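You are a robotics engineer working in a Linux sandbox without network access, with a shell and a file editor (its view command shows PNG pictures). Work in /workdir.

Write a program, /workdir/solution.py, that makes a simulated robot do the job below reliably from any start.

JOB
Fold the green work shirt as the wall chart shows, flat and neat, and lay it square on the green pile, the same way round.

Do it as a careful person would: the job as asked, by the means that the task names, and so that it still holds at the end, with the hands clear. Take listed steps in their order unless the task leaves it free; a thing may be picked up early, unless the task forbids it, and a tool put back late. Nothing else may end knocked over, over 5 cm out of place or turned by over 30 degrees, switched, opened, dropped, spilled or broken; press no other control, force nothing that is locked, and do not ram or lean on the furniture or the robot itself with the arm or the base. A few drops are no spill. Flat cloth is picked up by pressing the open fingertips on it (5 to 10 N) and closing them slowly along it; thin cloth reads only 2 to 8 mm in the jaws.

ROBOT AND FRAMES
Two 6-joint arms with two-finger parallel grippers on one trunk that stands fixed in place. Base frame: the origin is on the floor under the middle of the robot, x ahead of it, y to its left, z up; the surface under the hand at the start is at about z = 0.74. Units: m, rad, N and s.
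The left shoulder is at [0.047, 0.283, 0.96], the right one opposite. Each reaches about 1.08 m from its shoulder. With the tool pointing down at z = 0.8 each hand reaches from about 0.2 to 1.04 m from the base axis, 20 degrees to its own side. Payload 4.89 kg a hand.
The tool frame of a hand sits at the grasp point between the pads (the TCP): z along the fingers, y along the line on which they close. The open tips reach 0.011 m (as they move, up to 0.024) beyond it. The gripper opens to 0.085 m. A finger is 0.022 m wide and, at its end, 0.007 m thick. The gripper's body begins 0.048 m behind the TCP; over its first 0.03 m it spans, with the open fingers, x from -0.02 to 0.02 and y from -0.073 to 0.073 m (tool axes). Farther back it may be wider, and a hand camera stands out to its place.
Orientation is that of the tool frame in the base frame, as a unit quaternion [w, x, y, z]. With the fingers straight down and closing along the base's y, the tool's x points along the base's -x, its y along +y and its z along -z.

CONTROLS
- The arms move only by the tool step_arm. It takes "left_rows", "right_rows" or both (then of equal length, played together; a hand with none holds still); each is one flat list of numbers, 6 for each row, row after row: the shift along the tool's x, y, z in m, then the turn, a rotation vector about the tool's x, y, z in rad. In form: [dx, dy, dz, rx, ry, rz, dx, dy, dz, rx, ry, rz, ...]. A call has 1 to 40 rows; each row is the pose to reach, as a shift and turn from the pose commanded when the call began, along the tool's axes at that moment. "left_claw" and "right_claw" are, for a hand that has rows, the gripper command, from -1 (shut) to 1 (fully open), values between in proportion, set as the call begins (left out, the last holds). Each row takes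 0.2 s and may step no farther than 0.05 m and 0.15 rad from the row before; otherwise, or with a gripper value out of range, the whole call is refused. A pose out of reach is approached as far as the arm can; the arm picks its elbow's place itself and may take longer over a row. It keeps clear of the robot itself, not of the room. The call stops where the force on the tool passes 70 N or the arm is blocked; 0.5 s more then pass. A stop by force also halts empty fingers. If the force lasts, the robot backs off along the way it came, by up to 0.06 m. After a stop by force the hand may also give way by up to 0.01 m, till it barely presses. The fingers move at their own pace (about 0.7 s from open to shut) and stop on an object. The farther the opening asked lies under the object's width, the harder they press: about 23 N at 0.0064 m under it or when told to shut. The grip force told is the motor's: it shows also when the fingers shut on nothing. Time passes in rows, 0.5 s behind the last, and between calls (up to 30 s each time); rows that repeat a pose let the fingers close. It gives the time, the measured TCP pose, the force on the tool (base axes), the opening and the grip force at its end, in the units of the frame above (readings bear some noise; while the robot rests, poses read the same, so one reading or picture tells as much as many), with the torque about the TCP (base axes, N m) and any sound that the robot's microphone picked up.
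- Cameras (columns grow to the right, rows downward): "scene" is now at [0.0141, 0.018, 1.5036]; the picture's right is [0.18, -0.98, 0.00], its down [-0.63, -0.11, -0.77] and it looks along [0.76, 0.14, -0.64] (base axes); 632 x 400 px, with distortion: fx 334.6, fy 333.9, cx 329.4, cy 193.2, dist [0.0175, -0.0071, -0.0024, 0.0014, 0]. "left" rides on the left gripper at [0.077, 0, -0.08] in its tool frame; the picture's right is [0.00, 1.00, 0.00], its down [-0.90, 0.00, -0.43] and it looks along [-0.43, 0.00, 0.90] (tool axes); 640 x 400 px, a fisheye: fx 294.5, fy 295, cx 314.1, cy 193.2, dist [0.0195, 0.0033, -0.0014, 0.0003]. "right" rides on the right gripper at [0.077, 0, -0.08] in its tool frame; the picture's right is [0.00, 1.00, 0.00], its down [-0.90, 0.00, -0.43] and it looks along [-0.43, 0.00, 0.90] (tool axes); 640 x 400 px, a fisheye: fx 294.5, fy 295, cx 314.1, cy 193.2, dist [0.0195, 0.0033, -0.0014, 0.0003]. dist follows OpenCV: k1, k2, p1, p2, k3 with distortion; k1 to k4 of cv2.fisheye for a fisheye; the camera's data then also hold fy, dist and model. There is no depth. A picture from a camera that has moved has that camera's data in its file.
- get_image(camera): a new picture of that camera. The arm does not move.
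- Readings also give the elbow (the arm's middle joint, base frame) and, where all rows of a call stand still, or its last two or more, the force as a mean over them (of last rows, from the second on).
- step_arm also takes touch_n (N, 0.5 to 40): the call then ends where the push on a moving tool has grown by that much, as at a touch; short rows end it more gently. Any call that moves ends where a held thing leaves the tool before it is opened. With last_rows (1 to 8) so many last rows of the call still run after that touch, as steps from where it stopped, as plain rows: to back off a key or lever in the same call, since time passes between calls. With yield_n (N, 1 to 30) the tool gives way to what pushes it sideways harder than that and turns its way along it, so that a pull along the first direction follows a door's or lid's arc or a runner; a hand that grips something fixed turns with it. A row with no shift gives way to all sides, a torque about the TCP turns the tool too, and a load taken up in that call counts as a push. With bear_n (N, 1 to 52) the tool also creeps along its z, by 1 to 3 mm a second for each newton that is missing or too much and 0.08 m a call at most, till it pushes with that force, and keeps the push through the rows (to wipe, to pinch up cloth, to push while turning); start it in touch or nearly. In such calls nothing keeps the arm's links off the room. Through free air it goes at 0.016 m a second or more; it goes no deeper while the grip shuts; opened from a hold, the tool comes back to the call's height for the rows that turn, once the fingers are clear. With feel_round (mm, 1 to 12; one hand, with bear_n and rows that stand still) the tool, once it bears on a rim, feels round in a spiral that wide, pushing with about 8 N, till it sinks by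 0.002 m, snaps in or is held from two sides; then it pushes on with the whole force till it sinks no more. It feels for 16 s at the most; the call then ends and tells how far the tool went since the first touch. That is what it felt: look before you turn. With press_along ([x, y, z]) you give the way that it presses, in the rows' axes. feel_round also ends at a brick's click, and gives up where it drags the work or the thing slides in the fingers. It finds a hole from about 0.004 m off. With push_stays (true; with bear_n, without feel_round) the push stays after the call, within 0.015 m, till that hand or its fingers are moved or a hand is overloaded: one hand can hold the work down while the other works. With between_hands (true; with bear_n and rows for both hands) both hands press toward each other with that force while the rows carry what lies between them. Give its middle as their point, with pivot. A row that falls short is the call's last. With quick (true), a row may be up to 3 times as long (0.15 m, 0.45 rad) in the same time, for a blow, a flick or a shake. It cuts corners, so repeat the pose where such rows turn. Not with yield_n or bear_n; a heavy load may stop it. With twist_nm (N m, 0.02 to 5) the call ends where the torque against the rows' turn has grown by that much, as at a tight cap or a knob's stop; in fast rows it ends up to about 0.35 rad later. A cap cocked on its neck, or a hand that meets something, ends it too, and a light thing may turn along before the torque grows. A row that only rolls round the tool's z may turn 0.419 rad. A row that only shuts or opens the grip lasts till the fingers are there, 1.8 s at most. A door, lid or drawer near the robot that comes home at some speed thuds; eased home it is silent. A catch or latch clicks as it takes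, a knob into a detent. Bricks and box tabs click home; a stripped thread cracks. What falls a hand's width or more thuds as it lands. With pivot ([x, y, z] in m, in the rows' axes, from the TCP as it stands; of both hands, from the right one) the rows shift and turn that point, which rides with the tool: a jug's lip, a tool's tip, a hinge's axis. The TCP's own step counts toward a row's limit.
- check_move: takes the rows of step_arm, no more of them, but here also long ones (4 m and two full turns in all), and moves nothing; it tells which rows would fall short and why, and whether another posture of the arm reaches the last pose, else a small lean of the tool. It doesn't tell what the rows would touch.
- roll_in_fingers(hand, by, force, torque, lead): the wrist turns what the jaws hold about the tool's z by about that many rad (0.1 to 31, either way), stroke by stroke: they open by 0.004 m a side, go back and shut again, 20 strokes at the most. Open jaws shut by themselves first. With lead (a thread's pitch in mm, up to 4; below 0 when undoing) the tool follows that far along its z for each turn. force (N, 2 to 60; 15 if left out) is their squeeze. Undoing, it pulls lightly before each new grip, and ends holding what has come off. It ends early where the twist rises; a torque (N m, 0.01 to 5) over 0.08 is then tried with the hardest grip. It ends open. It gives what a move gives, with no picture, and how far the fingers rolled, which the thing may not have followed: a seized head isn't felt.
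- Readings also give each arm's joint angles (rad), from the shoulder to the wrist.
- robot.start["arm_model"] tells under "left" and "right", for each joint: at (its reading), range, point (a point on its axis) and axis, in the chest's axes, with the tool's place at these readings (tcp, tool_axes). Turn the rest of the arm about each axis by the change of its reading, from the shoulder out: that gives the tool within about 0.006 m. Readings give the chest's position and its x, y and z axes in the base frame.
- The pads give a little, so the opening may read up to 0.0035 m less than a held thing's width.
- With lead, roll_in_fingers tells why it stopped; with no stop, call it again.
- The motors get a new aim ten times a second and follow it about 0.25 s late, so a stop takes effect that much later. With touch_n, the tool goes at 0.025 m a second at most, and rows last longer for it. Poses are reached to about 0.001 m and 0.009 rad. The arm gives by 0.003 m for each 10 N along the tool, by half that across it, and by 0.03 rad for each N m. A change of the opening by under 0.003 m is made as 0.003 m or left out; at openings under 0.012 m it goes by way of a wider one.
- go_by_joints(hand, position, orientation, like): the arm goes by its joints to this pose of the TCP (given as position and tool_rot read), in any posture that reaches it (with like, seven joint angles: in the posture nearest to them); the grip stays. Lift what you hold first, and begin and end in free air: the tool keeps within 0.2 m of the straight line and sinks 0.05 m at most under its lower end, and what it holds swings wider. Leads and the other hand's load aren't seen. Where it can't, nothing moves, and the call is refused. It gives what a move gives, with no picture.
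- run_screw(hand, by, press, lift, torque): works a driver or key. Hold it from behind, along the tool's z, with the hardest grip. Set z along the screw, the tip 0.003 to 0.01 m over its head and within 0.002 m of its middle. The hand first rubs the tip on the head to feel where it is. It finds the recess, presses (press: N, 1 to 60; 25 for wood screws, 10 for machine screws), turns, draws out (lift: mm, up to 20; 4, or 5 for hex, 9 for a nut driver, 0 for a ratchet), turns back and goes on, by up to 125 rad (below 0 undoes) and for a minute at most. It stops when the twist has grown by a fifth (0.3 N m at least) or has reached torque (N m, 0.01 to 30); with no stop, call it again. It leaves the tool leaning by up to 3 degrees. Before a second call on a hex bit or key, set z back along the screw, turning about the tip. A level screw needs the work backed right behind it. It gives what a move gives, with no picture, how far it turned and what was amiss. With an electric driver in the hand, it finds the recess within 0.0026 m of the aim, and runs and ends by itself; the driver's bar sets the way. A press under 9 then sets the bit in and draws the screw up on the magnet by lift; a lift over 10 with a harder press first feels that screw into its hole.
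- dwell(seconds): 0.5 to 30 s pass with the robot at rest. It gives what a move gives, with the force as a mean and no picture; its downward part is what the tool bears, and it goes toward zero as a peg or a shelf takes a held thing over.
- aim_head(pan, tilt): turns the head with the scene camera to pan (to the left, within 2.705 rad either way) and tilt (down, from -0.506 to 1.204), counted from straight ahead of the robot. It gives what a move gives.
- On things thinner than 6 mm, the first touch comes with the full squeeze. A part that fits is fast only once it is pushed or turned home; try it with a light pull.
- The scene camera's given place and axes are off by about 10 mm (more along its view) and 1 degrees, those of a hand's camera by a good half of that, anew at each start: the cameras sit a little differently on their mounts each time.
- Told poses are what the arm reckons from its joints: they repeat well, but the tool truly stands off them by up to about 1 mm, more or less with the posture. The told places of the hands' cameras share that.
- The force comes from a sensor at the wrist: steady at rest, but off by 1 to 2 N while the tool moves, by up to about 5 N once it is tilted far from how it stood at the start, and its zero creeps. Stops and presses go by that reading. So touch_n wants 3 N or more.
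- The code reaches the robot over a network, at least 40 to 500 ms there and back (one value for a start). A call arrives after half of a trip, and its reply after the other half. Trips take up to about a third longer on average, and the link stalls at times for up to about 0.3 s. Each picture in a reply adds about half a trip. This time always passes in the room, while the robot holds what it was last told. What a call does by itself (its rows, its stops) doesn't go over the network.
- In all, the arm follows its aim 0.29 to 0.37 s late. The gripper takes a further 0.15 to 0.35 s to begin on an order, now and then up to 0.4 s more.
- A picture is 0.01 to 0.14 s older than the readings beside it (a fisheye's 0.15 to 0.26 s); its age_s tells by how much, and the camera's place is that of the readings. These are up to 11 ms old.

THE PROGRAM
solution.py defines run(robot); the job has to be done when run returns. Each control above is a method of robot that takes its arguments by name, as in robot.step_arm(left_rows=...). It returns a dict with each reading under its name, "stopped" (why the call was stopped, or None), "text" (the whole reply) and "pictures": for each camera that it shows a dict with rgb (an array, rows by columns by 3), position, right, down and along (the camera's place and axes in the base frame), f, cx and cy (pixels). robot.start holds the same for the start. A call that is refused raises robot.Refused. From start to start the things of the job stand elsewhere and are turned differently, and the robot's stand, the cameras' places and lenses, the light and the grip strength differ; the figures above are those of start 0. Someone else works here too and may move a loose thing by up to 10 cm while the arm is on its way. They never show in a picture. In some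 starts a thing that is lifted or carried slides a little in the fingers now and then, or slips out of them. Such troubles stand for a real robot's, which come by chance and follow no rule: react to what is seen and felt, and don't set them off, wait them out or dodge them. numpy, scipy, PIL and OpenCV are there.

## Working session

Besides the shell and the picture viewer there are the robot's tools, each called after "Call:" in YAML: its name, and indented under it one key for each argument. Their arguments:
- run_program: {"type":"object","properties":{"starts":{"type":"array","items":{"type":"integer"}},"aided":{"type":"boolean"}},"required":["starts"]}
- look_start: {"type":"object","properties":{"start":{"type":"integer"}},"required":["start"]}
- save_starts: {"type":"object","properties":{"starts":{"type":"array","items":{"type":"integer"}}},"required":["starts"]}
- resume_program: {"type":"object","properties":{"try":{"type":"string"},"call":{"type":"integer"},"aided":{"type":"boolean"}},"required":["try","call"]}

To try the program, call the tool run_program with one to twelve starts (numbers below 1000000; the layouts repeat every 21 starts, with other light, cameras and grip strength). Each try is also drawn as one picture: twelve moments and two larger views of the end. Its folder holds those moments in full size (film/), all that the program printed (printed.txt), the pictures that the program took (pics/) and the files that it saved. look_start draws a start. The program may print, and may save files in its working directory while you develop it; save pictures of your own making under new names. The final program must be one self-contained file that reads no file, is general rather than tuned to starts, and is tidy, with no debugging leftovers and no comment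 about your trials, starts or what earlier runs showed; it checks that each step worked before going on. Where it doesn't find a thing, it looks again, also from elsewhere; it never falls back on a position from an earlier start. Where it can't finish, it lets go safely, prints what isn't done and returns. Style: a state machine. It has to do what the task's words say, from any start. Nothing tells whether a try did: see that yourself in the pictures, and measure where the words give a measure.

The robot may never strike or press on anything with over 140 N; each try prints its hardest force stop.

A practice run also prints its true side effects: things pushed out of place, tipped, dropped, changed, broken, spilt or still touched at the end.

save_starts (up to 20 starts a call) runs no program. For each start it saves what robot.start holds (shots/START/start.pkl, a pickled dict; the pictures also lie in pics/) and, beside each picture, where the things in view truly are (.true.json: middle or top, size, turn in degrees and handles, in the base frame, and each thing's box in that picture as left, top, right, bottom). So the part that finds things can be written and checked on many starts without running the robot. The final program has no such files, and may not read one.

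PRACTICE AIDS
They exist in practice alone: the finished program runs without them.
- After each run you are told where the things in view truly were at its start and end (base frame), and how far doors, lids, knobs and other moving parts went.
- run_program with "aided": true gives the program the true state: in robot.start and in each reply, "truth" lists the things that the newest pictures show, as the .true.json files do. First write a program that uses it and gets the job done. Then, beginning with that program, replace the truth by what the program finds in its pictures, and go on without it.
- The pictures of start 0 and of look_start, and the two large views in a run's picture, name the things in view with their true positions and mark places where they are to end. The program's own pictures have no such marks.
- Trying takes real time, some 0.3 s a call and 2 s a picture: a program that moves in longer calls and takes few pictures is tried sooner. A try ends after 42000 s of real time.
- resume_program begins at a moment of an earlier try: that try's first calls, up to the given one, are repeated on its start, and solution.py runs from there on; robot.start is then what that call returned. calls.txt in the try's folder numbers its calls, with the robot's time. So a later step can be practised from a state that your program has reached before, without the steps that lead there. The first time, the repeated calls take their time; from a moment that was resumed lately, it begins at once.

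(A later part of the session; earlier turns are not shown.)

```bash
cd /workdir && sed -n 1,360p src/s4_states.py
```

```text
# ---------------------------------------------------------------- ways of the hands

QUARTER = np.pi / 2
CORNER_INSET, EDGE_INSET, SIDE_INSET = 0.021, 0.018, 0.028
LAY_SPEED = 0.25
NEAREST_X, LEFTMOST_HEM = 0.3, 0.35

# Where a hand looks from, as (shift, height); the later ones are for a second look.
VIEWPOINTS = (((0.0, 0.0), 0.42), ((-0.05, 0.04), 0.48), ((0.06, -0.03), 0.45))

# The sides: how much more the first is folded in at the hem than at the shoulder, the width aimed at, and the
# length that the second fold's bend takes up at each hand.
FIRST_RISE, STRIP_WIDTH, SIDE_LOSS = 0.052, 0.265, {LEFT: 0.005, RIGHT: 0.035}

# The hem: how high it is lifted, how far that draws the shirt along, how far it is carried over, and by how much
# the hands part to keep it taut.
HEM_LIFT, HEM_DRAWS, HEM_TRAVEL, HEM_SPREAD = 0.27, 0.11, 0.52, 0.023

# Laying the packet on the pile: where its fold lands along the pile, by how much the hands are shifted and turned
# against the packet's twist, and their way as (distance before its end, height, lean).
FOLD_LANDS, TURN_SHIFT, TURN_SKEW = -0.175, -0.006, 0.04
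TURN_PATH = ((0.345, 0.326, 0.0), (0.275, 0.28, 0.0), (0.183, 0.22, 0.1), (0.097, 0.15, 0.3), (0.035, 0.08, 0.55),
             (0.0, 0.036, 0.7))

# Where each side of the shirt is patted flat, as (along, aside) from the pile's middle.
PATS = ((-0.03, 0.11), (-0.095, 0.118), (-0.12, 0.09), (0.035, 0.09), (0.09, 0.1))


def vantage(hand, target, yaw=0.0, height=0.42):
    """An aim from which the hand's camera has a place in the middle of its clear field."""
    base, front = arm_base(hand)[:2], heading(yaw)
    place = base + unit(target - base) * np.clip(span(hand, target), 0.4, 0.76)
    ahead, aside = np.arctan(vec((target - place) @ front + 0.077, (target - place) @ left_of(front)) / (height + 0.1))
    return Aim(above(place, height), yaw, (ahead - 0.21) * front + aside / 2 * left_of(front))


class Hold:
    """Both hands on one edge of the cloth, the left one higher by rise. Its angle points from right to left."""

    def __init__(self, room, width, left_twist, right_twist, rise=0.0):
        self.room, self.width, self.twist = room, width, {LEFT: left_twist, RIGHT: right_twist}
        self.rise = {LEFT: rise, RIGHT: 0.0}

    def at(self, middle, height, angle=QUARTER, lean=(0.0, 0.0)):
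        half = np.sqrt(self.width ** 2 - self.rise[LEFT] ** 2) / 2 * heading(angle)
        places = {hand: middle + SIDE[hand] * half for hand in HANDS}
        return {hand: Aim(above(place, max(height + self.rise[hand], self.room.ground(place) + 0.022)),
                          angle + self.twist[hand], lean) for hand, place in places.items()}

    def lay(self, end, way, length, angle=QUARTER, floor=0.0, lean=0.0, drag=0.04, height=0.022):
        """Stops that lay a hanging sheet out along a way, trailing its lower edge by drag before it stays."""
        flat = length + 0.022 - height
        return [self.at(end - (flat + drag) * way, floor + length + 0.03, angle),
                self.at(end - (flat - 0.05) * way, floor + length - 0.03, angle),
                self.at(end - 0.4 * flat * way, floor + height + 0.44 * flat, angle),
                self.at(end - 0.05 * way, floor + height + 0.04, angle, -0.7 * lean * way),
                self.at(end, floor + height, angle, -lean * way)]


def fold_arc(room, grip, way, travel, top, end_height, lean):
    """Aims that carry a pinched edge over a fold, a given distance along a way."""
    aims = []
    for share in np.linspace(0, 1, 7)[1:]:
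        place = grip.position[:2] + way * travel / 2 * (1 - np.cos(np.pi * share))
        height = max(room.ground(place) + end_height, top * travel * np.sin(np.pi * share))
        aims.append(Aim(above(place, height), grip.yaw, -lean * way * share ** 1.5))
    return aims


# ---------------------------------------------------------------- the job

MOST_FAILURES, MOST_TIME = 6, 600


class Job:
    """The state machine. Each state is a method that returns the next one, or None when all is done."""

    def __init__(self, robot):
        self.robot, self.room, self.eyes = robot, Room(), Eyes(robot)
        self.arms = Arms(robot, self.room)
        self.shirt_at, self.packet, self.fold_to_shoulders = None, None, None
        self.pile_home, self.pile_top = None, None
        self.keeper, self.slides, self.failures = LEFT, 0, 0
        self.done, self.after_return, self.has_looked, self.viewpoint = False, None, False, 0

    def run(self, state):
        while state:
            self.has_looked = False
            try:
                state, self.viewpoint = state(), 0
            except (Trouble, Unlike, self.robot.Refused) as problem:
                print(f'{state.__name__}: {problem}')
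                if isinstance(problem, Unlike) and self.has_looked and self.viewpoint + 1 < len(VIEWPOINTS):
                    self.viewpoint += 1
                else:
                    self.failures, self.viewpoint = self.failures + 1, 0
                    state = self.recovery(state, problem)
        print('Done: the shirt lies folded on the pile.' if self.done else 'Not done: folding the shirt onto the pile.')
        if self.pile_is_away():
            print('Not done: putting the pile back in its place.')

    # -- helpers

    def spot(self, point, inward, inset, height=0.003, near=0.0):
        """A pinch at an inset from a tip or an edge, closing across the way into the cloth; deeper after a miss."""
        return Aim(above(point + (inset + 0.005 * self.arms.misses) * inward, height),
                   near + wrap(angle_of(inward) - near), level=True)

    def hanging(self, top, kind):
        """The depths under a point at which the head's camera sees a kind of surface, one for each small patch."""
        view, window = self.eyes.view('scene'), cells((-0.12, 0.1), (0.12, top[2] - TABLE), 0.005)
        points = (top + np.dstack([0 * window[..., 0], window * [1, -1]])).astype('f4')
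        return window[opened(cv2.remap(view.kinds, *view.pixels(points), cv2.INTER_NEAREST) == kind, 1), 1]

    def look(self, targets, inward=0.0):
        """Views of a place by each of these hands, turned inward by an angle; they first let go of what they hold."""
        self.has_looked, (shift, height) = True, VIEWPOINTS[self.viewpoint]
        stop = {hand: vantage(hand, target + shift, -SIDE[hand] * inward, height) for hand, target in targets.items()}
        if any(hand in self.arms.shut or self.arms.height(hand) < 0.15 for hand in stop):
            self.arms.let_go(list(stop), [stop])
        else:
            self.arms.half_turns.update(dict.fromkeys(stop, 0.0))
            self.arms.move([stop], rest=2, opening=PINCH_OPENING)
        return [self.eyes.view(hand) for hand in stop]

    def inspect(self):
        """The shirt's shape where it was last known to lie, seen by both hands."""
        views = self.look({hand: self.shirt_at + [0.0, 0.17 * SIDE[hand]] for hand in HANDS}, QUARTER)
        shape = Shape(views, self.room)
        self.shirt_at = shape.middle
        return shape

    def middle_of_strip(self):
        room = self.room
        return vec(max(room.front + 0.3, 0.55), np.clip(-0.06, room.right() + 0.17, room.left - 0.3))

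    def hem_hold(self, width=0.42):
        return Hold(self.room, width, -0.75 * np.pi, -0.25 * np.pi)

    # -- states

    def survey(self):
        """Calibrate the hand cameras and find the table, the pile and the shirt."""
        room, views = self.room, [self.eyes.first[hand] for hand in HANDS]
        for aside in (0.0, -0.08, 0.08):
            for stop in ({LEFT: Aim((0.46, 0.24 + aside, 1.16), 0.0, (-0.22, 0.0)),
                          RIGHT: Aim((0.52, -0.3 + aside, 1.18), 0.0, (-0.05, -0.1))},
                         {LEFT: Aim((0.6, 0.2 + aside, 1.12), -1.5),
                          RIGHT: Aim((0.6, -0.26 + aside, 1.12), 1.5, (0.0, -0.15))}):
                self.arms.move([stop], rest=3)
                views += [self.eyes.view(hand) for hand in HANDS]
            if calibrate(views, self.eyes.mounts) and find_room(views, room):
                room.pile = find_pile(views, cells((room.front, room.wall), (room.back, 0.3)))
            if room.pile:
                break
        else:
            raise Unlike('the pile is not in sight')
        find_clutter(views, room)
        self.shirt_at = Shape(views, room).middle
        self.robot.aim_head(pan=angle_of(self.middle_of_strip()), tilt=0.62)
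        return self.take_heap

    def doubled_hold(self):
        """The hold in which the shirt hangs doubled, and the stop at which it is stretched."""
        hold = Hold(self.room, 0.5, -1.1 * np.pi, 0.0)
        return hold, hold.at(vec(max(self.room.front + 0.18, 0.46), self.middle_of_strip()[1] + 0.03), 0.54)

    def take_heap(self):
        """The right hand takes the chest by its print, and the left hand the hem corner farthest from it."""
        shape = self.inspect()
        gear = shape.find_print(0.025)
        expect(gear is not None, 'the print does not show')
        tip, inward = shape.tip(lambda points: np.linalg.norm(points - gear.middle, axis=1), 0.03)
        away = unit(gear.middle - tip)
        rim = shape.tip(lambda points: points @ away)[0] - gear.middle
        chest = gear.middle + (rim / 2 if norm(rim) < 0.08 else 0.0)
        hang = self.doubled_hold()[1]
        corner = self.spot(tip - 0.008 * left_of(inward), heading(angle_of(inward) - 0.1), 0.015, 0.004, near=-1.0)
        self.arms.pinch({LEFT: corner, RIGHT: self.spot(chest, -away, 0.0, 0.012, near=2.0)},
                        [hang, {**hang, LEFT: self.hem_hold().at(self.middle_of_strip(), 0.7)[LEFT]}], 0.036)
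        return self.lay_half_folded

    def lay_doubled(self, least):
        """Stretch the shirt between the hands and lay it down, what hangs lowest nearest to the robot."""
        arms, room, (hold, hang) = self.arms, self.room, self.doubled_hold()
        low = min(arms.height(hand) for hand in HANDS)
        arms.move([{hand: arms.here(hand).shifted(0, 0, max(low + 0.15 - arms.height(hand), 0)) for hand in HANDS},
                   hang], 0.4, rest=2)
        hold.width = arms.stretch(0.82) - 0.005
        expect(hold.width > least, 'the hands do not hold the right places')
        y, height = (min(room.left - 0.09, 0.25), 0.022) if hold.width < 0.635 else (room.left + 0.03, 0.18)
        x = min(max(room.front + 0.08, 0.36) + 0.49 - height, farthest_x(LEFT, y, 1.0))
        arms.move(hold.lay(vec(x, y - hold.width / 2), vec(1.0, 0.0), 0.43, height=height), LAY_SPEED)

    def lay_half_folded(self):
        """Stretched from a hem corner to the chest or the collar, the shirt hangs with its other hem corner lowest."""
        self.lay_doubled(0.52)
        return self.take_second_corner

    def take_second_corner(self):
        arms, held = self.arms, self.arms.place(LEFT)
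        shape = Shape(self.look({RIGHT: held + [arms.height(LEFT) - 0.32, -0.25]}), self.room)
        tip, inward = shape.tip(lambda points: points @ heading(0.9 * np.pi))
        expect(0.35 < norm(tip - held) + arms.height(LEFT) < 0.56, 'the second hem corner has not come out')
        arms.pinch({RIGHT: self.spot(tip, inward, CORNER_INSET)}, [self.hem_hold().at(self.middle_of_strip(), 0.7)])
        return self.hang_by_hem

    def hang_by_hem(self):
        """Hung by both hem corners the shirt falls open; it is then laid chest up, hem toward the robot."""
        arms, hold, middle = self.arms, self.hem_hold(), self.middle_of_strip()
        line = arms.place(LEFT) - arms.place(RIGHT)
        between = (arms.place(LEFT) + arms.place(RIGHT)) / 2
        hold.width = min(hold.width, norm(line))
        lifted = hold.at((between + middle) / 2, 0.45, QUARTER + wrap(angle_of(line) - QUARTER) / 2)
        hold.width = 0.41
        arms.move([{hand: arms.here(hand).shifted(0, 0, 0.15) for hand in HANDS}, lifted, hold.at(middle, 0.76)],
                  0.4, rest=2)
        hold.width = arms.stretch(0.53)
        expect(0.4 < hold.width < 0.497, 'the hands do not hold the two hem corners')
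        hold.width -= 0.005
        pale = self.hanging((arms.position[LEFT] + arms.position[RIGHT]) / 2, PALE)
        if (abs(pale - PRINT_AT - 0.02) < 0.1).sum() > 64:
            return self.swap_hands
        stops = hold.lay(vec(NEAREST_X, middle[1]), vec(-1.0, 0.0), COLLAR_AT, drag=0.06, height=0.14)
        arms.move(stops[:1], 0.35)
        arms.move(stops[1:], LAY_SPEED)
        return self.take_shoulder

    def side_hold(self, width=0.58):
        """The hold by a hem corner and its shoulder, and where the hands' middle ends laying the shirt."""
        end = vec(max(self.room.front + 0.08, 0.39), min(self.room.left - 0.04, LEFTMOST_HEM) - width / 2)
        return Hold(self.room, width, -np.pi, 0.0, FIRST_RISE), end

    def take_shoulder(self):
        """The right hand moves from its corner to where the first side fold meets the shoulder."""
        arms, hem = self.arms, self.arms.place(LEFT)
        shape = Shape(self.look({RIGHT: hem + [0.46, -0.2]}), self.room)
        gear = shape.find_print(CLOTH_HEIGHT)
        expect(gear is not None, 'the chest does not show')
        up = heading(0.0 if gear.spin is None else gear.angle_near(0.0))
        left = left_of(up)
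        collar = shape.tip(lambda points: points @ (up + 0.15 * left) - ((points - gear.middle) @ left < 0.0))[0]
        rim = shape.outline[shape.free & ((shape.outline - collar) @ left > 0.02)]
        rim = rim[abs(np.linalg.norm(rim - collar, axis=1) - COLLAR_TO_FOLD) < 0.003]
        expect(len(rim) and norm(collar - gear.middle - (COLLAR_AT - PRINT_AT) * up - 0.07 * left) < 0.06,
               'the shoulder does not lie open')
        grip = self.spot(rim[np.argmax(rim @ up)], -up, EDGE_INSET, near=np.pi)
        hold, end = self.side_hold()
        stops = hold.lay(end, vec(-1.0, 0.0), 0.5)
        arms.pinch({RIGHT: grip}, [stops[0], stops[-1]])
        return self.lay_face_down

    def lay_face_down(self):
        """Hung by hem corner and shoulder, the shirt is laid chest down, and that side is folded in."""
        arms, (hold, end) = self.arms, self.side_hold()
        line = arms.place(LEFT) - arms.place(RIGHT)
        between, angle = (arms.place(LEFT) + arms.place(RIGHT)) / 2, np.pi + wrap(angle_of(line) - np.pi)
        hold.width = min(norm(line), 0.57)
        goal = vec(self.middle_of_strip()[0] + 0.08, end[1] - 0.01)
        arms.move([hold.at(between + (goal - between) * share, height, angle + (QUARTER - angle) * share)
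                   for share, height in ((0.0, 0.12), (0.25, 0.38), (0.6, 0.54), (1.0, 0.56))], 0.4, rest=2)
        hold, end = self.side_hold(arms.stretch(0.71) - 0.01)
        expect(0.57 < hold.width < 0.68, 'the hands do not hold hem corner and shoulder')
        across = vec(1.0, 0.0)
        stops = hold.lay(end, -across, 0.5, drag=0.02)
        first, shoulder, corner = stops[0][LEFT], stops[-1][RIGHT], stops[-1][LEFT]
        carry = FIRST_RISE + 0.01 + max(first.position[0] - farthest_x(LEFT, first.position[1], 1.0), 0.0)
        for aim in (stop[LEFT] for stop in stops):
            aim.position[0] = min(aim.position[0], farthest_x(LEFT, aim.position[1], 1.0))
        stops += [{RIGHT: shoulder,
                   LEFT: Aim(above(corner.position[:2] + share * carry * across, height), corner.yaw, -lean * across)}
                  for share, height, lean in ((0.65, 0.03 + 0.35 * carry, 0.4), (1.0, 0.022, 0.6))]
        arms.move(stops[:1], 0.35)
        arms.move(stops[1:], LAY_SPEED)
        self.shirt_at = end + [0.2, -0.02]
        return self.smooth_first_side

    def measure_from_hem(self, shape):
        """For a shirt with its hem to the left: the near hem corner and the ways to the collar and across."""
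        corner = shape.tip(lambda points: points @ vec(-1.0, 1.0))[0]
        point, up = shape.edge(corner, vec(0.0, -1.0), vec(-1.0, 0.0), 0.05, 0.5)
        across = left_of(up)
        hem = shape.profile(point, across, -up, 0.03, 0.25)
        expect(len(hem) >= 6, 'the hem is not in sight')
        return point - up * np.median(hem[:, 1]), up, across

    def smooth_first_side(self):
        """The left hand moves from the corner to the fold. Lifted by the fold, side and sleeve fall smooth."""
        arms, shoulder = self.arms, self.arms.place(RIGHT)
        shape = Shape(self.look({LEFT: self.shirt_at + [-0.05, 0.2]}, QUARTER), self.room)
        origin, up, across = self.measure_from_hem(shape)
        expect(0.275 < (shape.tip(lambda points: points @ (across - up))[0] - origin) @ across < 0.41,
               'the first side is not folded in')
        grip = self.spot(origin + 0.016 * up, across, 0.015, 0.0045).turned(-QUARTER)
        hem = grip.position[:2]
        end = vec(min(hem[0], shoulder[0]) - 0.02, (hem[1] + shoulder[1]) / 2)
        stops = Hold(self.room, norm(hem - shoulder), -np.pi, 0.0).lay(end, vec(-1.0, 0.0), 0.24, lean=0.5, drag=0.025)
        arms.pinch({LEFT: grip}, [stops[0], stops[-1]])
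        arms.move([{hand: arms.here(hand).shifted(0.03, 0, 0.05) for hand in HANDS}, *stops], LAY_SPEED)
        arms.plan_stroke((vec(-0.05, 0.0, 0.0), 1.0))
        return self.fold_second_side

    def fold_second_side(self):
        """The far hem corner and the far sleeve are carried over toward the robot."""
        shape = self.inspect()
        origin, up, across = self.measure_from_hem(shape)
        corner = shape.tip(lambda points: points @ (across - up))[0]
        sleeve = shape.tip(lambda points: points @ (across + 0.25 * up))
        gear = shape.find_print(CLOTH_HEIGHT)
        expect(0.305 < (corner - origin) @ across < 0.41 and 0.41 < (sleeve[0] - origin) @ across < 0.56
               and (gear is None or gear.spin is None), 'the shirt does not lie face down with one side in')
        grips = {LEFT: self.spot(corner + 0.014 * up, -across, 0.02, near=-np.pi).turned(QUARTER),
                 RIGHT: self.spot(*sleeve, 0.024, near=np.pi).turned(-QUARTER)}
        flaps = {hand: (grip.position[:2] - origin) @ across - STRIP_WIDTH for hand, grip in grips.items()}
        stops = as_stops({hand: fold_arc(self.room, grip, -across, 2 * flaps[hand] - SIDE_LOSS[hand], 0.38, 0.024, 0.6)
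                          for hand, grip in grips.items()})
        self.arms.pinch(grips, stops[2::3])
        self.arms.move(stops, LAY_SPEED)
        self.arms.plan_stroke((np.r_[-0.05 * across, 0.0], 1.0))
        self.shirt_at = origin + up * COLLAR_AT / 2 + across * STRIP_WIDTH / 2
        return self.fold_hem_up

    def hem_path(self, grips, up, drag):
        """Stops that carry the hem over. Lifting it first draws the whole shirt a given distance toward its hem."""
        paths = {}
        for hand, grip in grips.items():
            apart = (grip.position - grips[OTHER[hand]].position)[:2]
            taut = grip.shifted(*(unit(apart) * HEM_SPREAD / 2), 0)
            drawn = taut.shifted(*(-drag * up), 0)
            paths[hand] = [taut.shifted(0, 0, 0.015), Aim(drawn.position + [*(HEM_DRAWS * up), HEM_LIFT], grip.yaw),
                           *fold_arc(self.room, drawn, up, HEM_TRAVEL - apart @ up, 0.46, 0.032, 0.75)[2:]]
        return as_stops(paths)

    def fold_hem_up(self):
        """Both hem corners are carried over to the shoulders, as far from the pile as the arms allow."""
        arms, shape = self.arms, self.inspect()
        origin, up, across = self.measure_from_hem(shape)
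        widths = shape.profile(origin, up, across, 0.03, 0.45)[:, 1]
        expect(len(widths) >= 20 and np.percentile(abs(widths - STRIP_WIDTH), 90) < 0.035,
               'the sides are not folded to width')
        up = unit(up + shape.edge(origin, up, across, 0.03, 0.5)[1])
        across = left_of(up)
        corners = [self.spot(shape.tip(lambda points: points @ (sign * across - up))[0] - sign * SIDE_INSET * across,
                             up, 0.0225, 0.005).turned(QUARTER) for sign in (-1, 1)]
        hem = origin + across * STRIP_WIDTH / 2
        self.packet = Box(hem + up * (COLLAR_AT - FOLDED_LENGTH / 2), angle_of(up), FOLDED_LENGTH, STRIP_WIDTH)
        wanted = max(self.lack_of_room(), 1.15 * (span(LEFT, hem + HEM_TRAVEL * up) - 0.98), HEM_DRAWS)
        plans = []
        for grips in (dict(zip(HANDS, corners)), dict(zip(HANDS, corners[::-1]))):
            for drag in np.arange(wanted, 0.06, -0.025):
                stops = self.hem_path(grips, up, drag)
                plans.append((arms.choose_half_turns([grips, stops[1], stops[-1]])[0] - 4 * drag, grips, stops, drag))
        _, grips, stops, drag = min(plans, key=lambda plan: plan[0])
        arms.pinch(grips, [stops[1], stops[-1]], 0.055)
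        arms.move(stops, LAY_SPEED)
        arms.plan_stroke((np.r_[0.045 * up, -0.011], 0.3), (np.r_[0.07 * up, -0.003], 0.0))
        self.shirt_at = self.packet.at(-drag, 0.0)
        return self.measure_packet
```

```bash
cd /workdir && sed -n 360,694p src/s4_states.py
```

```text
        return self.measure_packet

    def find_pile_again(self, views):
        """The pile may have been moved; keep the newer sight of it if it is a clear one."""
        pile = self.room.pile
        gear = find_print(views, cells(pile.middle - 0.22, pile.middle + 0.22), pile.gear.height)
        if gear and gear.spin is not None:
            self.room.pile = pile.following(gear)

    def measure_packet(self):
        """Find the packet by its folded edge, and see whether both hands can lay it on the pile."""
        room = self.room
        views = self.look({LEFT: self.shirt_at + [0.0, 0.12],
                           RIGHT: (self.shirt_at + [0.0, -0.25] + room.pile.middle) / 2}, QUARTER)
        self.find_pile_again(views)
        shape = Shape(views, room)
        corner = shape.tip(lambda points: points @ vec(-1.0, 1.0))[0]
        point, across = shape.edge(corner, vec(1.0, 0.0), vec(0.0, 1.0), 0.03, 0.24)
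        up = -left_of(across)
        sides = [shape.profile(point, up, sign * across, 0.02, 0.14)[:, 1] for sign in (-1, 1)]
        expect(min(len(side) for side in sides) >= 5, 'the packet is not in sight')
        near, far = -np.median(sides[0]), np.median(sides[1])
        expect(abs(far - near - STRIP_WIDTH) < 0.035, 'the packet is not of the right width')
        self.shirt_at = point + across * (near + far) / 2 + up * FOLDED_LENGTH / 2
        self.packet = Box(self.shirt_at, angle_of(up), FOLDED_LENGTH, far - near)
        if self.lack_of_room() > 0.025:
            return self.make_room
        if norm(self.shift_into_reach()) > 0.025:
            return self.fetch_pile
        rims = [shape.profile(self.packet.at(-FOLDED_LENGTH / 2, sign * (self.packet.width / 2 - SIDE_INSET)),
                              across, up, -0.01, 0.011)[:, 1] for sign in (-1, 1)]
        expect(all(len(rim) and 0.31 < np.median(rim) < 0.38 for rim in rims), 'the shoulders do not lie flat')
        self.fold_to_shoulders = np.mean([np.median(rim) for rim in rims])
        return self.turn_over

    def shift_into_reach(self):
        """How far the pile must be slid, sideways and then toward the robot, for the left hand to reach over it."""
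        room, pile = self.room, self.room.pile
        place, steps = pile.at(pile.length / 2, pile.width / 2 - 0.03), np.arange(0.0, 0.5, 0.005)
        shift = vec(0.0, 0.0)
        for way, most in ((pile.across, room.left - 0.43 - room.right()),
                          (-pile.along, pile.middle[0] - pile.length / 2 - max(room.front - 0.09, 0.345))):
            if span(LEFT, place + shift) > 1.02:
                needed = next((step for step in steps if span(LEFT, place + shift + step * way) < 0.98), most)
                shift += max(min(needed, most), 0.0) * way
        return shift

    def lack_of_room(self):
        """How far the packet must go to the left to lie clear of the pile, once that is within reach."""
        pile_edge = self.room.right() + self.shift_into_reach()[1]
        corners = self.packet.corners()[:, 1]
        return min(pile_edge + 0.05 - corners.min(), self.room.left - 0.035 - corners.max())

    def folded_edge(self, inset):
        """Pinches across the packet's folded edge, at an inset from its sides, and the hold that they make."""
        packet = self.packet
        grips = {hand: self.spot(packet.at(-packet.length / 2, -SIDE[hand] * (packet.width / 2 - inset)), packet.along,
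                                 0.012, 0.01, near=-QUARTER).turned(SIDE[hand] * QUARTER) for hand in HANDS}
        return grips, Hold(self.room, packet.width - 2 * inset, -np.pi, -2 * np.pi)

    def make_room(self):
        """The packet is drawn to the left by its folded edge."""
        packet, (grips, hold) = self.packet, self.folded_edge(0.04)
        start, lack = packet.at(0.012 - packet.length / 2, 0.0), self.lack_of_room()
        stops = [hold.at(start, 0.03, packet.angle + 3 * QUARTER),
                 hold.at(start + [0.0, lack - 0.015], 0.024, np.pi, (0.0, -0.5))]
        self.arms.pinch(grips, stops[1:])
        self.arms.move(stops, 0.2)
        self.arms.plan_stroke((vec(0.0, 0.04, 0.008), 1.0))
        self.shirt_at = packet.middle + [0.0, lack]
        return self.measure_packet

    def slide_pile(self, shift, lean):
        """The right hand's open fingers push the pile square to one side, as far as the shift goes that way."""
        arms, pile, home = self.arms, self.room.pile, self.pile_home
        expect(self.slides < 8, 'the pile does not go where it is pushed')
        self.slides += 1
        way, size = max(((sign * way, size) for way, size in ((home.along, home.length), (home.across, home.width))
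                         for sign in (-1, 1)), key=lambda side: side[0] @ shift)
        touch, travel = pile.middle - (size / 2 + FINGER_WIDTH / 2) * way, float(way @ shift)
        low = 0.011 - TIP_TRAVEL - lean * FINGER_WIDTH / 2

        def at(distance, height=low):
            return {RIGHT: Aim(above(touch + distance * way, height), angle_of(way), lean * way, level=True)}
        arms.move([self.aside(LEFT)])
        _, short, arms.half_turns = arms.choose_half_turns([at(-0.02), at(travel)])
        expect(short < 0.02, 'the side of the pile is out of reach')
        arms.move([at(0.0, 0.16), at(-0.02, 0.07), at(-0.02)], 0.35, opening=FULL_OPENING)
        self.room.pile = pile.following(Print(pile.gear.middle + travel * way, pile.gear.height, pile.gear.spin))
        arms.move([at(distance) for distance in np.linspace(0, travel, 2 + int(travel / 0.06))], 0.1)
        arms.move([at(travel - 0.02, 0.004), at(travel - 0.03, 0.16)], 0.25, opening=FULL_OPENING)

    def fetch_pile(self):
        self.pile_home = self.pile_home or self.room.pile
        self.slide_pile(self.shift_into_reach(), 0.0)
        return self.measure_packet

    def turn_over(self):
        """Lifted by shoulders and hem together, the packet is laid on the pile chest up, its fold first."""
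        arms, pile, packet = self.arms, self.room.pile, self.packet
        bite = np.clip(2 * self.fold_to_shoulders - COLLAR_AT + 0.041, 0.06, 0.09)
        opening, hanging = min(bite + 0.002, FULL_OPENING), self.fold_to_shoulders - bite
        start, half = packet.at(hanging + opening / 2 - packet.length / 2, 0.0), packet.width / 2 - SIDE_INSET
        grips = {hand: Aim(above(start - SIDE[hand] * half * packet.across, 0.005), packet.angle + QUARTER,
                           -0.1 * packet.along, level=True) for hand in HANDS}
        hold, angle = Hold(self.room, 2 * half + 0.005, -np.pi, -np.pi), packet.angle + 3 * QUARTER
        self.pile_top = pile.gear.height
        down = [hold.at(pile.at(FOLD_LANDS + hanging - back, TURN_SHIFT), self.pile_top + height,
                        pile.angle + QUARTER - TURN_SKEW, -lean * pile.along) for back, height, lean in TURN_PATH]
        over = start - 0.26 * packet.along
        lift = [hold.at(start - 0.03 * packet.along, 0.12, angle), hold.at(over, 0.39, angle),
                hold.at((over + pile.at(-0.18, 0.0)) / 2, 0.4, (angle + pile.angle + QUARTER) / 2), down[0]]
        arms.pinch(grips, [lift[1], down[0], down[-1]], opening)
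        arms.move(lift, 0.3, rest=2)
        arms.move(down[1:], 0.2)
        arms.plan_stroke((np.r_[(bite + 0.006) * pile.along, -0.012], 0.0))
        return self.draw_collar

    def print_on_pile(self):
        """The print of the shirt that lies on the pile, and the views of it."""
        pile, views = self.room.pile, self.look_at_pile()
        gear = find_print(views, cells(pile.middle - 0.3, pile.middle + 0.3), self.pile_top + 0.02)
        expect(gear and gear.spin is not None, 'the chest does not lie flat on top')
        return gear, views

    def draw_collar(self):
        """Set on the neck, the fingertips slide it over the pile's collar, which gives the shirt its full length."""
        arms, pile, (gear, _) = self.arms, self.room.pile, self.print_on_pile()
        along = heading(gear.angle_near(pile.angle))
        neck = gear.middle + PRINT_TO_NECK * along
        goal = pile.gear.middle + PRINT_TO_NECK * pile.along
        shift = np.clip(pile.local(goal) - pile.local(neck), [0.0, -0.02], [0.06, 0.02])
        if shift[0] > 0.008:
            spot = Aim(above(neck - EDGE_INSET * along, self.pile_top + 0.008), pile.angle, level=True)
            arms.set_down({RIGHT: spot}, opening=0.07)
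            arms.press([RIGHT], 5.0, 6, pile.at(shift[0] + 0.004, shift[1]) - pile.middle)
            arms.lift(RIGHT, 0.12)
        return self.check

    def look_at_pile(self):
        middle = self.room.pile.middle
        return self.look({LEFT: middle + [-0.05, 0.3], RIGHT: middle})

    def square_print(self):
        """The shirt's print. It must lie flat and in its place on top of the pile, and no cloth may hang out."""
        pile, (gear, views) = self.room.pile, self.print_on_pile()
        grid = cells(pile.middle - 0.3, pile.middle + 0.3)
        on_table = (grid[..., 0] > self.room.front + 0.025) & (grid[..., 1] > self.room.wall + 0.025)
        out = footprint(views, grid, gear.height) & on_table & ~pile.covers(grid, 0.025)
        off = pile.local(gear.middle) - [PRINT_OFF_MIDDLE, 0.0]
        expect(abs(off).max() < 0.04 and out.sum() * CELL ** 2 < 0.0015, 'the shirt does not lie square on the pile')
        return gear

    def check(self):
        """From here on the shirt is the top of the pile."""
        self.room.pile.gear = self.square_print()
        self.done, self.after_return = True, self.smooth_chest
        return self.return_pile

    def pile_is_away(self):
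        return self.pile_home is not None and norm(self.pile_home.middle - self.room.pile.middle) > 0.018

    def return_pile(self):
        """If the pile has been slid, it goes back to its place."""
        if not self.pile_is_away():
            return self.after_return
        self.slide_pile(self.pile_home.middle - self.room.pile.middle, 0.25)
        self.find_pile_again(self.look_at_pile())
        return self.return_pile

    def smooth_chest(self):
        """The shirt is springy where its sides lie doubled, so it is patted flat there."""
        pile = self.room.pile
        self.arms.move([self.aside(LEFT)])
        self.arms.pat(RIGHT, [Aim(above(pile.at(along, side * aside), self.pile_top + 0.012), pile.angle + QUARTER,
                                  level=True) for side in (1, -1) for along, aside in PATS])
        return self.look_over

    def look_over(self):
        self.done = False
        self.square_print()
        self.done = True

    # -- when something goes wrong

    def recovery(self, state, problem):
        """The state to go on with after a problem."""
        arms, held = self.arms, [hand for hand in HANDS if self.arms.holds(hand)]
        arms.strokes.clear()
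        if state == self.survey or self.failures > MOST_FAILURES + 2:
            return None
        if self.failures > MOST_FAILURES or state == self.clear_up:
            return self.give_up
        if state in (self.make_room, self.fetch_pile, self.turn_over):
            state = self.measure_packet
        if state == self.draw_collar:
            state = self.check
        if state == self.smooth_chest:
            return self.look_over
        if isinstance(problem, Missed) and arms.misses <= 2:
            return state
        if not isinstance(problem, Unlike) and not arms.shut and state in (
                self.fold_second_side, self.fold_hem_up, self.measure_packet, self.check, self.return_pile,
                self.look_over):
            return state
        arms.misses = 0
        if state in (self.return_pile, self.look_over):
            return None
        if arms.state['time'] > MOST_TIME:
            return self.give_up
        if state == self.check or self.pile_is_away():
            self.after_return = self.take_packet if state == self.check else self.take_any
            return self.clear_up
        if not held or state in (self.take_heap, self.take_any, self.take_second_corner):
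            self.shirt_at = self.middle_of_strip()
            return self.take_any
        if RIGHT in held and state in (self.hang_by_hem, self.swap_hands, self.fold_hem_up):
            return self.hand_over
        if state != self.lay_diagonal or self.keeper not in held:
            self.keeper = held[0]
        return self.take_tail

    def aside(self, hand):
        """A stop that takes a hand out of the other's way."""
        return {hand: Aim(above((0.5, self.middle_of_strip()[1] + 0.42 * SIDE[hand]), 0.42), -SIDE[hand] * QUARTER)}

    def hang_from(self, hand):
        """The other hand lets go, and the shirt is hung from this one alone."""
        arms = self.arms
        arms.let_go([OTHER[hand]], [self.aside(OTHER[hand])])
        lifted = arms.here(hand).shifted(0, 0, max(0.3 - arms.height(hand), 0))
        arms.move([{hand: lifted}, self.hung(hand)], 0.4, rest=2)

    def hung(self, hand):
        return {hand: Aim(above(self.middle_of_strip() + [0.0, 0.04 * SIDE[hand]], 0.82), -SIDE[hand] * QUARTER)}

    def put_down(self, hand):
        """Lay the shirt down in the free strip, the held point at its near left."""
        self.hang_from(hand)
        middle = self.shirt_at = self.middle_of_strip()
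        way = (((0.15, -0.02), 0.75), ((0.1, 0.0), 0.3), ((-0.18, 0.1), 0.03))
        self.arms.move([{hand: Aim(above(middle + shift, height), -SIDE[hand] * QUARTER)} for shift, height in way],
                       LAY_SPEED)

    def hand_over(self):
        """The right hand lays its hem corner down for the left hand to take."""
        self.put_down(RIGHT)
        return self.take_any

    def take_any(self):
        """Begin afresh: the left hand takes the shirt by the tip that points its way."""
        shape, nearest = self.inspect(), max(self.room.front + 0.015, 0.25)
        tip, inward = shape.tip(lambda points: points @ heading(0.87 * np.pi) - (points[:, 0] < nearest), 0.03)
        self.arms.move([self.aside(RIGHT)])
        self.arms.pinch({LEFT: self.spot(tip, inward, CORNER_INSET, 0.005, near=-1.0)},
                        [self.hung(LEFT), {LEFT: self.hem_hold().at(self.middle_of_strip(), 0.7)[LEFT]}])
        self.keeper = LEFT
        return self.take_tail

    def take_packet(self):
        """Begin afresh with a badly folded shirt that lies on or next to the pile."""
        pile = self.room.pile
        chest = self.spot(pile.at(0.04, 0.03), vec(0.0, 1.0), 0.0, pile.gear.height + 0.012)
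        self.arms.move([self.aside(LEFT)])
        self.arms.pinch({RIGHT: chest}, [self.hung(RIGHT)])
        self.keeper = RIGHT
        return self.take_tail

    def take_tail(self):
        """What hangs lowest from one hand is a hem corner or a sleeve: it is trailed out on the table."""
        arms, hand = self.arms, self.keeper
        expect(arms.state['time'] < MOST_TIME, 'the shirt does not come open')
        self.hang_from(hand)
        length = self.hanging(arms.position[hand], GREEN).max(initial=0.4)
        start = vec(max(self.room.front + 0.04, 0.36), self.middle_of_strip()[1] - 0.04 * SIDE[hand])
        end = start + [0.34, 0.17 * SIDE[hand]]
        arms.move([{hand: Aim(above(start, min(length + 0.03, 0.8)), -SIDE[hand] * QUARTER)}], 0.35)
        arms.move([{hand: Aim(above(end, length - 0.27), -SIDE[hand] * QUARTER)}], LAY_SPEED)
        return self.pinch_tail

    def pinch_tail(self):
        """The free hand takes the tail. After two rounds the hands hold a hem corner and the opposite sleeve."""
        arms, hand, kept = self.arms, OTHER[self.keeper], self.arms.place(self.keeper)
        way = unit(vec(-2.0, SIDE[hand]))
        tip, inward = Shape(self.look({hand: kept + 0.33 * way}), self.room).tip(lambda points: points @ way)
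        long = arms.height(self.keeper) > 0.39
        arms.pinch({hand: self.spot(tip, inward, CORNER_INSET, 0.004, near=-SIDE[hand])},
                   [self.doubled_hold()[1] if long else self.hung(hand)])
        self.keeper = hand
        return self.lay_diagonal if long else self.take_tail

    def lay_diagonal(self):
        self.lay_doubled(0.68)
        return self.take_collar

    def take_collar(self):
        """With the diagonal laid down, the tip on the near right is the collar, if the left hand has the hem."""
        arms = self.arms
        shape = Shape(self.look({RIGHT: arms.place(LEFT) + [-0.22, -0.5]}), self.room)
        tip, inward = shape.tip(lambda points: points @ heading(-0.886 * np.pi))
        arms.pinch({RIGHT: self.spot(tip, inward, CORNER_INSET, 0.004, near=1.0)}, [self.doubled_hold()[1]])
        return self.lay_half_folded

    def swap_hands(self):
        """The chest faces the robot: the hem is laid down lengthwise, so that the hands can change corners."""
        hold, middle = self.hem_hold(), self.middle_of_strip()
        self.shirt_at = middle = vec(max(self.room.front + 0.29, 0.56), middle[1])
        self.arms.move([hold.at(middle + [0.0, -0.05], 0.7, 0.0)], 0.3)
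        self.arms.move([hold.at(middle + [0.0, -0.07], 0.24, 0.0), hold.at(middle + [0.0, 0.15], 0.03, 0.0)], LAY_SPEED)
        return self.take_hem

    def take_hem(self):
        shape = self.inspect()
        self.arms.pinch({hand: self.spot(*shape.tip(lambda points: points @ vec(-0.6 * SIDE[hand], 1.0)), CORNER_INSET,
                                         near=-1.0 if hand == LEFT else 4.0) for hand in HANDS},
                        [self.hem_hold().at(self.middle_of_strip(), 0.7)])
        return self.hang_by_hem

    def clear_up(self):
        """Set down what is held and take the hands away."""
        for hand in HANDS:
            if self.arms.holds(hand) and self.arms.height(hand) > 0.1:
                self.put_down(hand)
                break
        self.arms.let_go(HANDS)
        return self.return_pile

    def give_up(self):
        self.after_return = None
        return self.clear_up


def run(robot):
    job = Job(robot)
    job.run(job.survey)
```

```bash
cd /workdir && cat src/s9_debug.py; cat dev/mkdebug.py; ls runs | tail -30; ls runs/* -d | wc -l
```

```text
# ================================================================ practice only
import time as _time, pickle as _pickle, base64 as _b64
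_LOG = open('log.txt', 'w')
_T0 = _time.time()
_NOW = {'state': 'start', 'n': 0}
exec(_VARIANTS)


def log(*a):
    print(*a, file=_LOG, flush=True)


def _r(v, k=3):
    return np.round(np.asarray(v, float), k).tolist()


class Logged:
    def __init__(self, robot):
        self.r, self.start, self.Refused, self.last = robot, robot.start, robot.Refused, None
        self.note('start', robot.start, {})

    def note(self, name, r, k):
        extra = {a: b for a, b in k.items() if not a.endswith('_rows')}
        rows = max([len(b) // 6 for a, b in k.items() if a.endswith('_rows')] + [0])
        log(f"#{_NOW['n']} {_NOW['state']} {name} rows={rows} {extra} t={r.get('time')} wall={_time.time() - _T0:.0f} stopped={r.get('stopped')}")
        if name == 'step_arm':
            for h in HANDS:
                if h + '_rows' in k:
                    log('    ', h, _r(r[h + '_position'], 4), 'F', _r(r[h + '_wrist_force'], 1), 'w', r[h + '_gripper_width'])
        for t in r.get('truth') or []:
            if t['name'] == 'green work shirt' and t != self.last or 'folded green' in t['name'] and (name == 'start' or _NOW['state'] in ('measure_packet', 'return_pile', 'check', 'look_over', 'x_last') and name == 'get_image' and k['camera'] == 'right'):
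                if t['name'] == 'green work shirt':
                    self.last = t
                log('     T', {a: b for a, b in t.items() if a != 'box'})

    def __getattr__(self, name):
        def call(**k):
            try:
                r = getattr(self.r, name)(**k)
            except self.Refused as e:
                log('REFUSED', name, e)
                raise
            _NOW['n'] += 1
            self.note(name, r, k)
            return r
        return call


def expect(condition, otherwise):
    if not condition:
        log('UNLIKE', otherwise)
        if not any(k in otherwise for k in LAX):
            raise Unlike(otherwise)


def _freeze(o):
    if isinstance(o, View):
        return ('__obj__', 'View', {'wood': _freeze(np.array(o.wood))})
    if type(o).__name__ in ('Box', 'Print', 'Room', 'Arms', 'Eyes', 'Job'):
        return ('__obj__', type(o).__name__, {k: _freeze(v) for k, v in vars(o).items() if k not in ('robot', 'room') and not callable(v)})
    if type(o) is dict:
        return {k: _freeze(v) for k, v in o.items() if k not in ('pictures', 'truth', 'text', 'arm_model')}
    if type(o) in (tuple, list):
        return [_freeze(v) for v in o]
    if isinstance(o, np.ndarray):
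        return ('__arr__', o.tolist())
    if isinstance(o, np.generic):
        return o.item()
    return o


def _thaw(o):
    if isinstance(o, tuple) and o and o[0] == '__obj__':
        x = globals()[o[1]].__new__(globals()[o[1]])
        x.__dict__.update({k: _thaw(v) for k, v in o[2].items()})
        return x
    if isinstance(o, tuple) and o and o[0] == '__arr__':
        return np.array(o[1])
    if type(o) in (tuple, list):
        return [_thaw(v) for v in o]
    if type(o) is dict:
        return {k: _thaw(v) for k, v in o.items()}
    return o


def _wrap_state(name):
    f = getattr(Job, name)

    def g(self):
        _NOW['state'] = name
        log('=====', name, self.arms.state['time'])
        with open('states.txt', 'a') as out:
            print(repr((_NOW['n'], name, _freeze(self), _freeze(self.room))), file=out)
        if self.arms.state['time'] > STOP_AT or name in UNTIL and _NOW.get('begun'):
            print('stopped before', name)
            return None
        _NOW['begun'] = True
        if FORCE == 'tail' and name == 'lay_half_folded' and not _NOW.get('forced'):
            _NOW['forced'] = 1
            raise Unlike('forced')
        try:
            return f(self)
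        except (Trouble, Unlike) as e:
            if isinstance(e, Unlike) and name in END_ON and self.viewpoint == 2:
                print('ended in', name, e)
                return None
            raise
        except Exception as e:
            import traceback
            log(traceback.format_exc())
            print('crash', repr(e))
            return None
    g.__name__ = name
    setattr(Job, name, g)


_look, _move, _pinch, _stretch = Job.look, Arms.move, Arms.pinch, Arms.stretch
_LATE = ('smooth_first_side', 'fold_second_side', 'fold_hem_up', 'make_room', 'turn_over')


def _closeups(self, at, d=0.14):
    stop = {h: vantage(h, at + [0.0, d * SIDE[h]], -SIDE[h] * QUARTER, 0.24) for h in HANDS if span(h, at + [0.0, d * SIDE[h]]) < 0.95}
    back = {h: self.arms.here(h) for h in stop}
    _move(self.arms, [stop], rest=2)
    for h in stop:
        self.robot.get_image(camera=h)
    if len(stop) == 2:
        _move(self.arms, [back])


def _scan(self):
    pile = self.room.pile
    base = vantage(RIGHT, pile.middle, pile.angle + QUARTER, 0.33)
    for d, e in ((-0.06, 0.02), (0.0, -0.04), (0.06, 0.02)):
        _move(self.arms, [{RIGHT: base.shifted(*(d * pile.along + e * pile.across), 0)}], rest=2, opening=FULL_OPENING)
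        log('     scan')
        self.robot.get_image(camera=RIGHT)


def _look2(self, targets, inward=0.0):
    views = _look(self, targets, inward)
    if not self.arms.shut and _NOW['state'] in _LATE + ('check', 'measure_packet', 'draw_collar', 'look_over', 'x_last'):
        self.robot.get_image(camera='scene')
    if _NOW['state'] in ('look_over', 'x_last') and SCAN:
        _scan(self)
    if _NOW['state'] in CLOSE and _NOW.get('closed') != _NOW['state']:
        _NOW['closed'] = _NOW['state']
        _closeups(self, self.room.pile.middle if _NOW['state'] == 'check' else self.shirt_at)
    return views


def _move2(self, stops, *a, **k):
    _move(self, stops, *a, **k)
    if False and len(self.shut) and _NOW['state'] in ('hang_by_hem', 'lay_face_down', 'lay_diagonal', 'swap_hands') + _LATE:
        self.robot.get_image(camera='scene')
        if _NOW['state'] in SEE:
            for h in HANDS:
                self.robot.get_image(camera=h)


def _pinch2(self, spots, *a, **k):
    log('     pinch', {h: (_r(a.position), round(float(a.yaw), 2)) for h, a in spots.items()})
    _pinch(self, spots, *a, **k)
    if _NOW['state'] in SEE:
        for h in spots:
            self.robot.get_image(camera=h)


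def _stretch2(self, most):
    r = _stretch(self, most)
    log('     stretch', round(r, 4))
    return r


_hanging = Job.hanging


def _hanging2(self, top, kind):
    d = _hanging(self, top, kind)
    log('     hanging', kind, len(d), _r(np.percentile(d, [0, 50, 100])) if len(d) else None)
    if FORCE == 'swap' and kind == PALE and not _NOW.get('forced'):
        _NOW['forced'] = 1
        return np.full(100, PRINT_AT)
    return d


Job.hanging = _hanging2
Job.look, Arms.move, Arms.pinch, Arms.stretch = _look2, _move2, _pinch2, _stretch2
exec(_EXTRA)
for _n in [n for n, f in vars(Job).items() if n in STATES or n.startswith('x_')]:
    _wrap_state(_n)


def run(robot):
    globals().update(COMMON)
    if RESUME:
        _NOW['n'], name, job, room = RESUME
        job, room, robot = _thaw(job), _thaw(room), Logged(robot)
        job.robot = job.arms.robot = job.eyes.robot = robot
        job.room = job.arms.room = room
        job.after_return = None
        for v in job.eyes.first.values():
            v.wood = np.array(v.wood)
        job.run(getattr(job, BEGIN or name))
        return
    at = next((t['centre'][:2] for t in robot.start.get('truth') or [] if t['name'] == 'green work shirt'), [9, 9])
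    key = next((k for k in VARIANTS if norm(vec(*k) - at) < 0.004), None)
    globals().update(VARIANTS.get(key, {}))
    log('variant', VARIANTS.get(key))
    job = Job(Logged(robot))
    job.run(job.survey)
"""mkdebug.py [run state[:k] key=value ...]: debug build; with a run, one that resumes at the k-th entry of a state."""
import pickle,sys,ast,os
G={}; exec(open('/workdir/src/variants.py').read(),G)
import json,glob
def heap(n):
    for f in sorted(glob.glob(f'/workdir/shots/{n%21}/pics/*true.json')):
        d=json.load(open(f)); d=d if isinstance(d,list) else d.get('things',d)
        for t in d:
            if t['name']=='green work shirt': return tuple(t['centre'][:2])
V={heap(n):v for n,v in G['V'].items()}
assert len(V)==len(G['V'])
res=None; C=G['COMMON']
if len(sys.argv)>2:
    name,_,k=sys.argv[2].partition(':')
    res=[r for r in (eval(l,{"array":lambda x:("__arr__",x)}) for l in open(f'/workdir/runs/{sys.argv[1]}/states.txt')) if r[1]==name][int(k or 0)]
    print('resume',sys.argv[1],'call',res[0])
    for a in sys.argv[3:]:
        k,v=a.split('=',1)
        try: C[k]=eval(v,{})
        except Exception: C[k]=v
STATES='survey take_heap take_any take_packet take_tail pinch_tail lay_diagonal take_collar hand_over take_hem lay_half_folded take_second_corner hang_by_hem swap_hands take_shoulder lay_face_down smooth_first_side fold_second_side fold_hem_up measure_packet make_room fetch_pile turn_over draw_collar smooth_chest check look_over return_pile clear_up'.split()+G.get('MORE',[])
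d=open('/workdir/src/s9_debug.py').read().replace('exec(_VARIANTS)',f"VARIANTS = {V!r}\nCOMMON = {C!r}\nRESUME = {res!r}\nSTATES = {STATES!r}")
d=d.replace('exec(_EXTRA)',open('/workdir/src/extra.py').read())
open('/workdir/solution.py','w').write(open('/workdir/built.py').read()+d); print('starts',list(G['V']))
019_start66
019_start68
019_start71
019_start72
019_start78
020_start0
021_start102
021_start104
021_start85
021_start86
021_start89
021_start92
021_start93
021_start94
021_start95
021_start96
021_start97
021_start98
022_start105
022_start106
022_start107
022_start110
022_start111
022_start112
022_start114
022_start116
022_start117
022_start118
022_start121
022_start135
111
```

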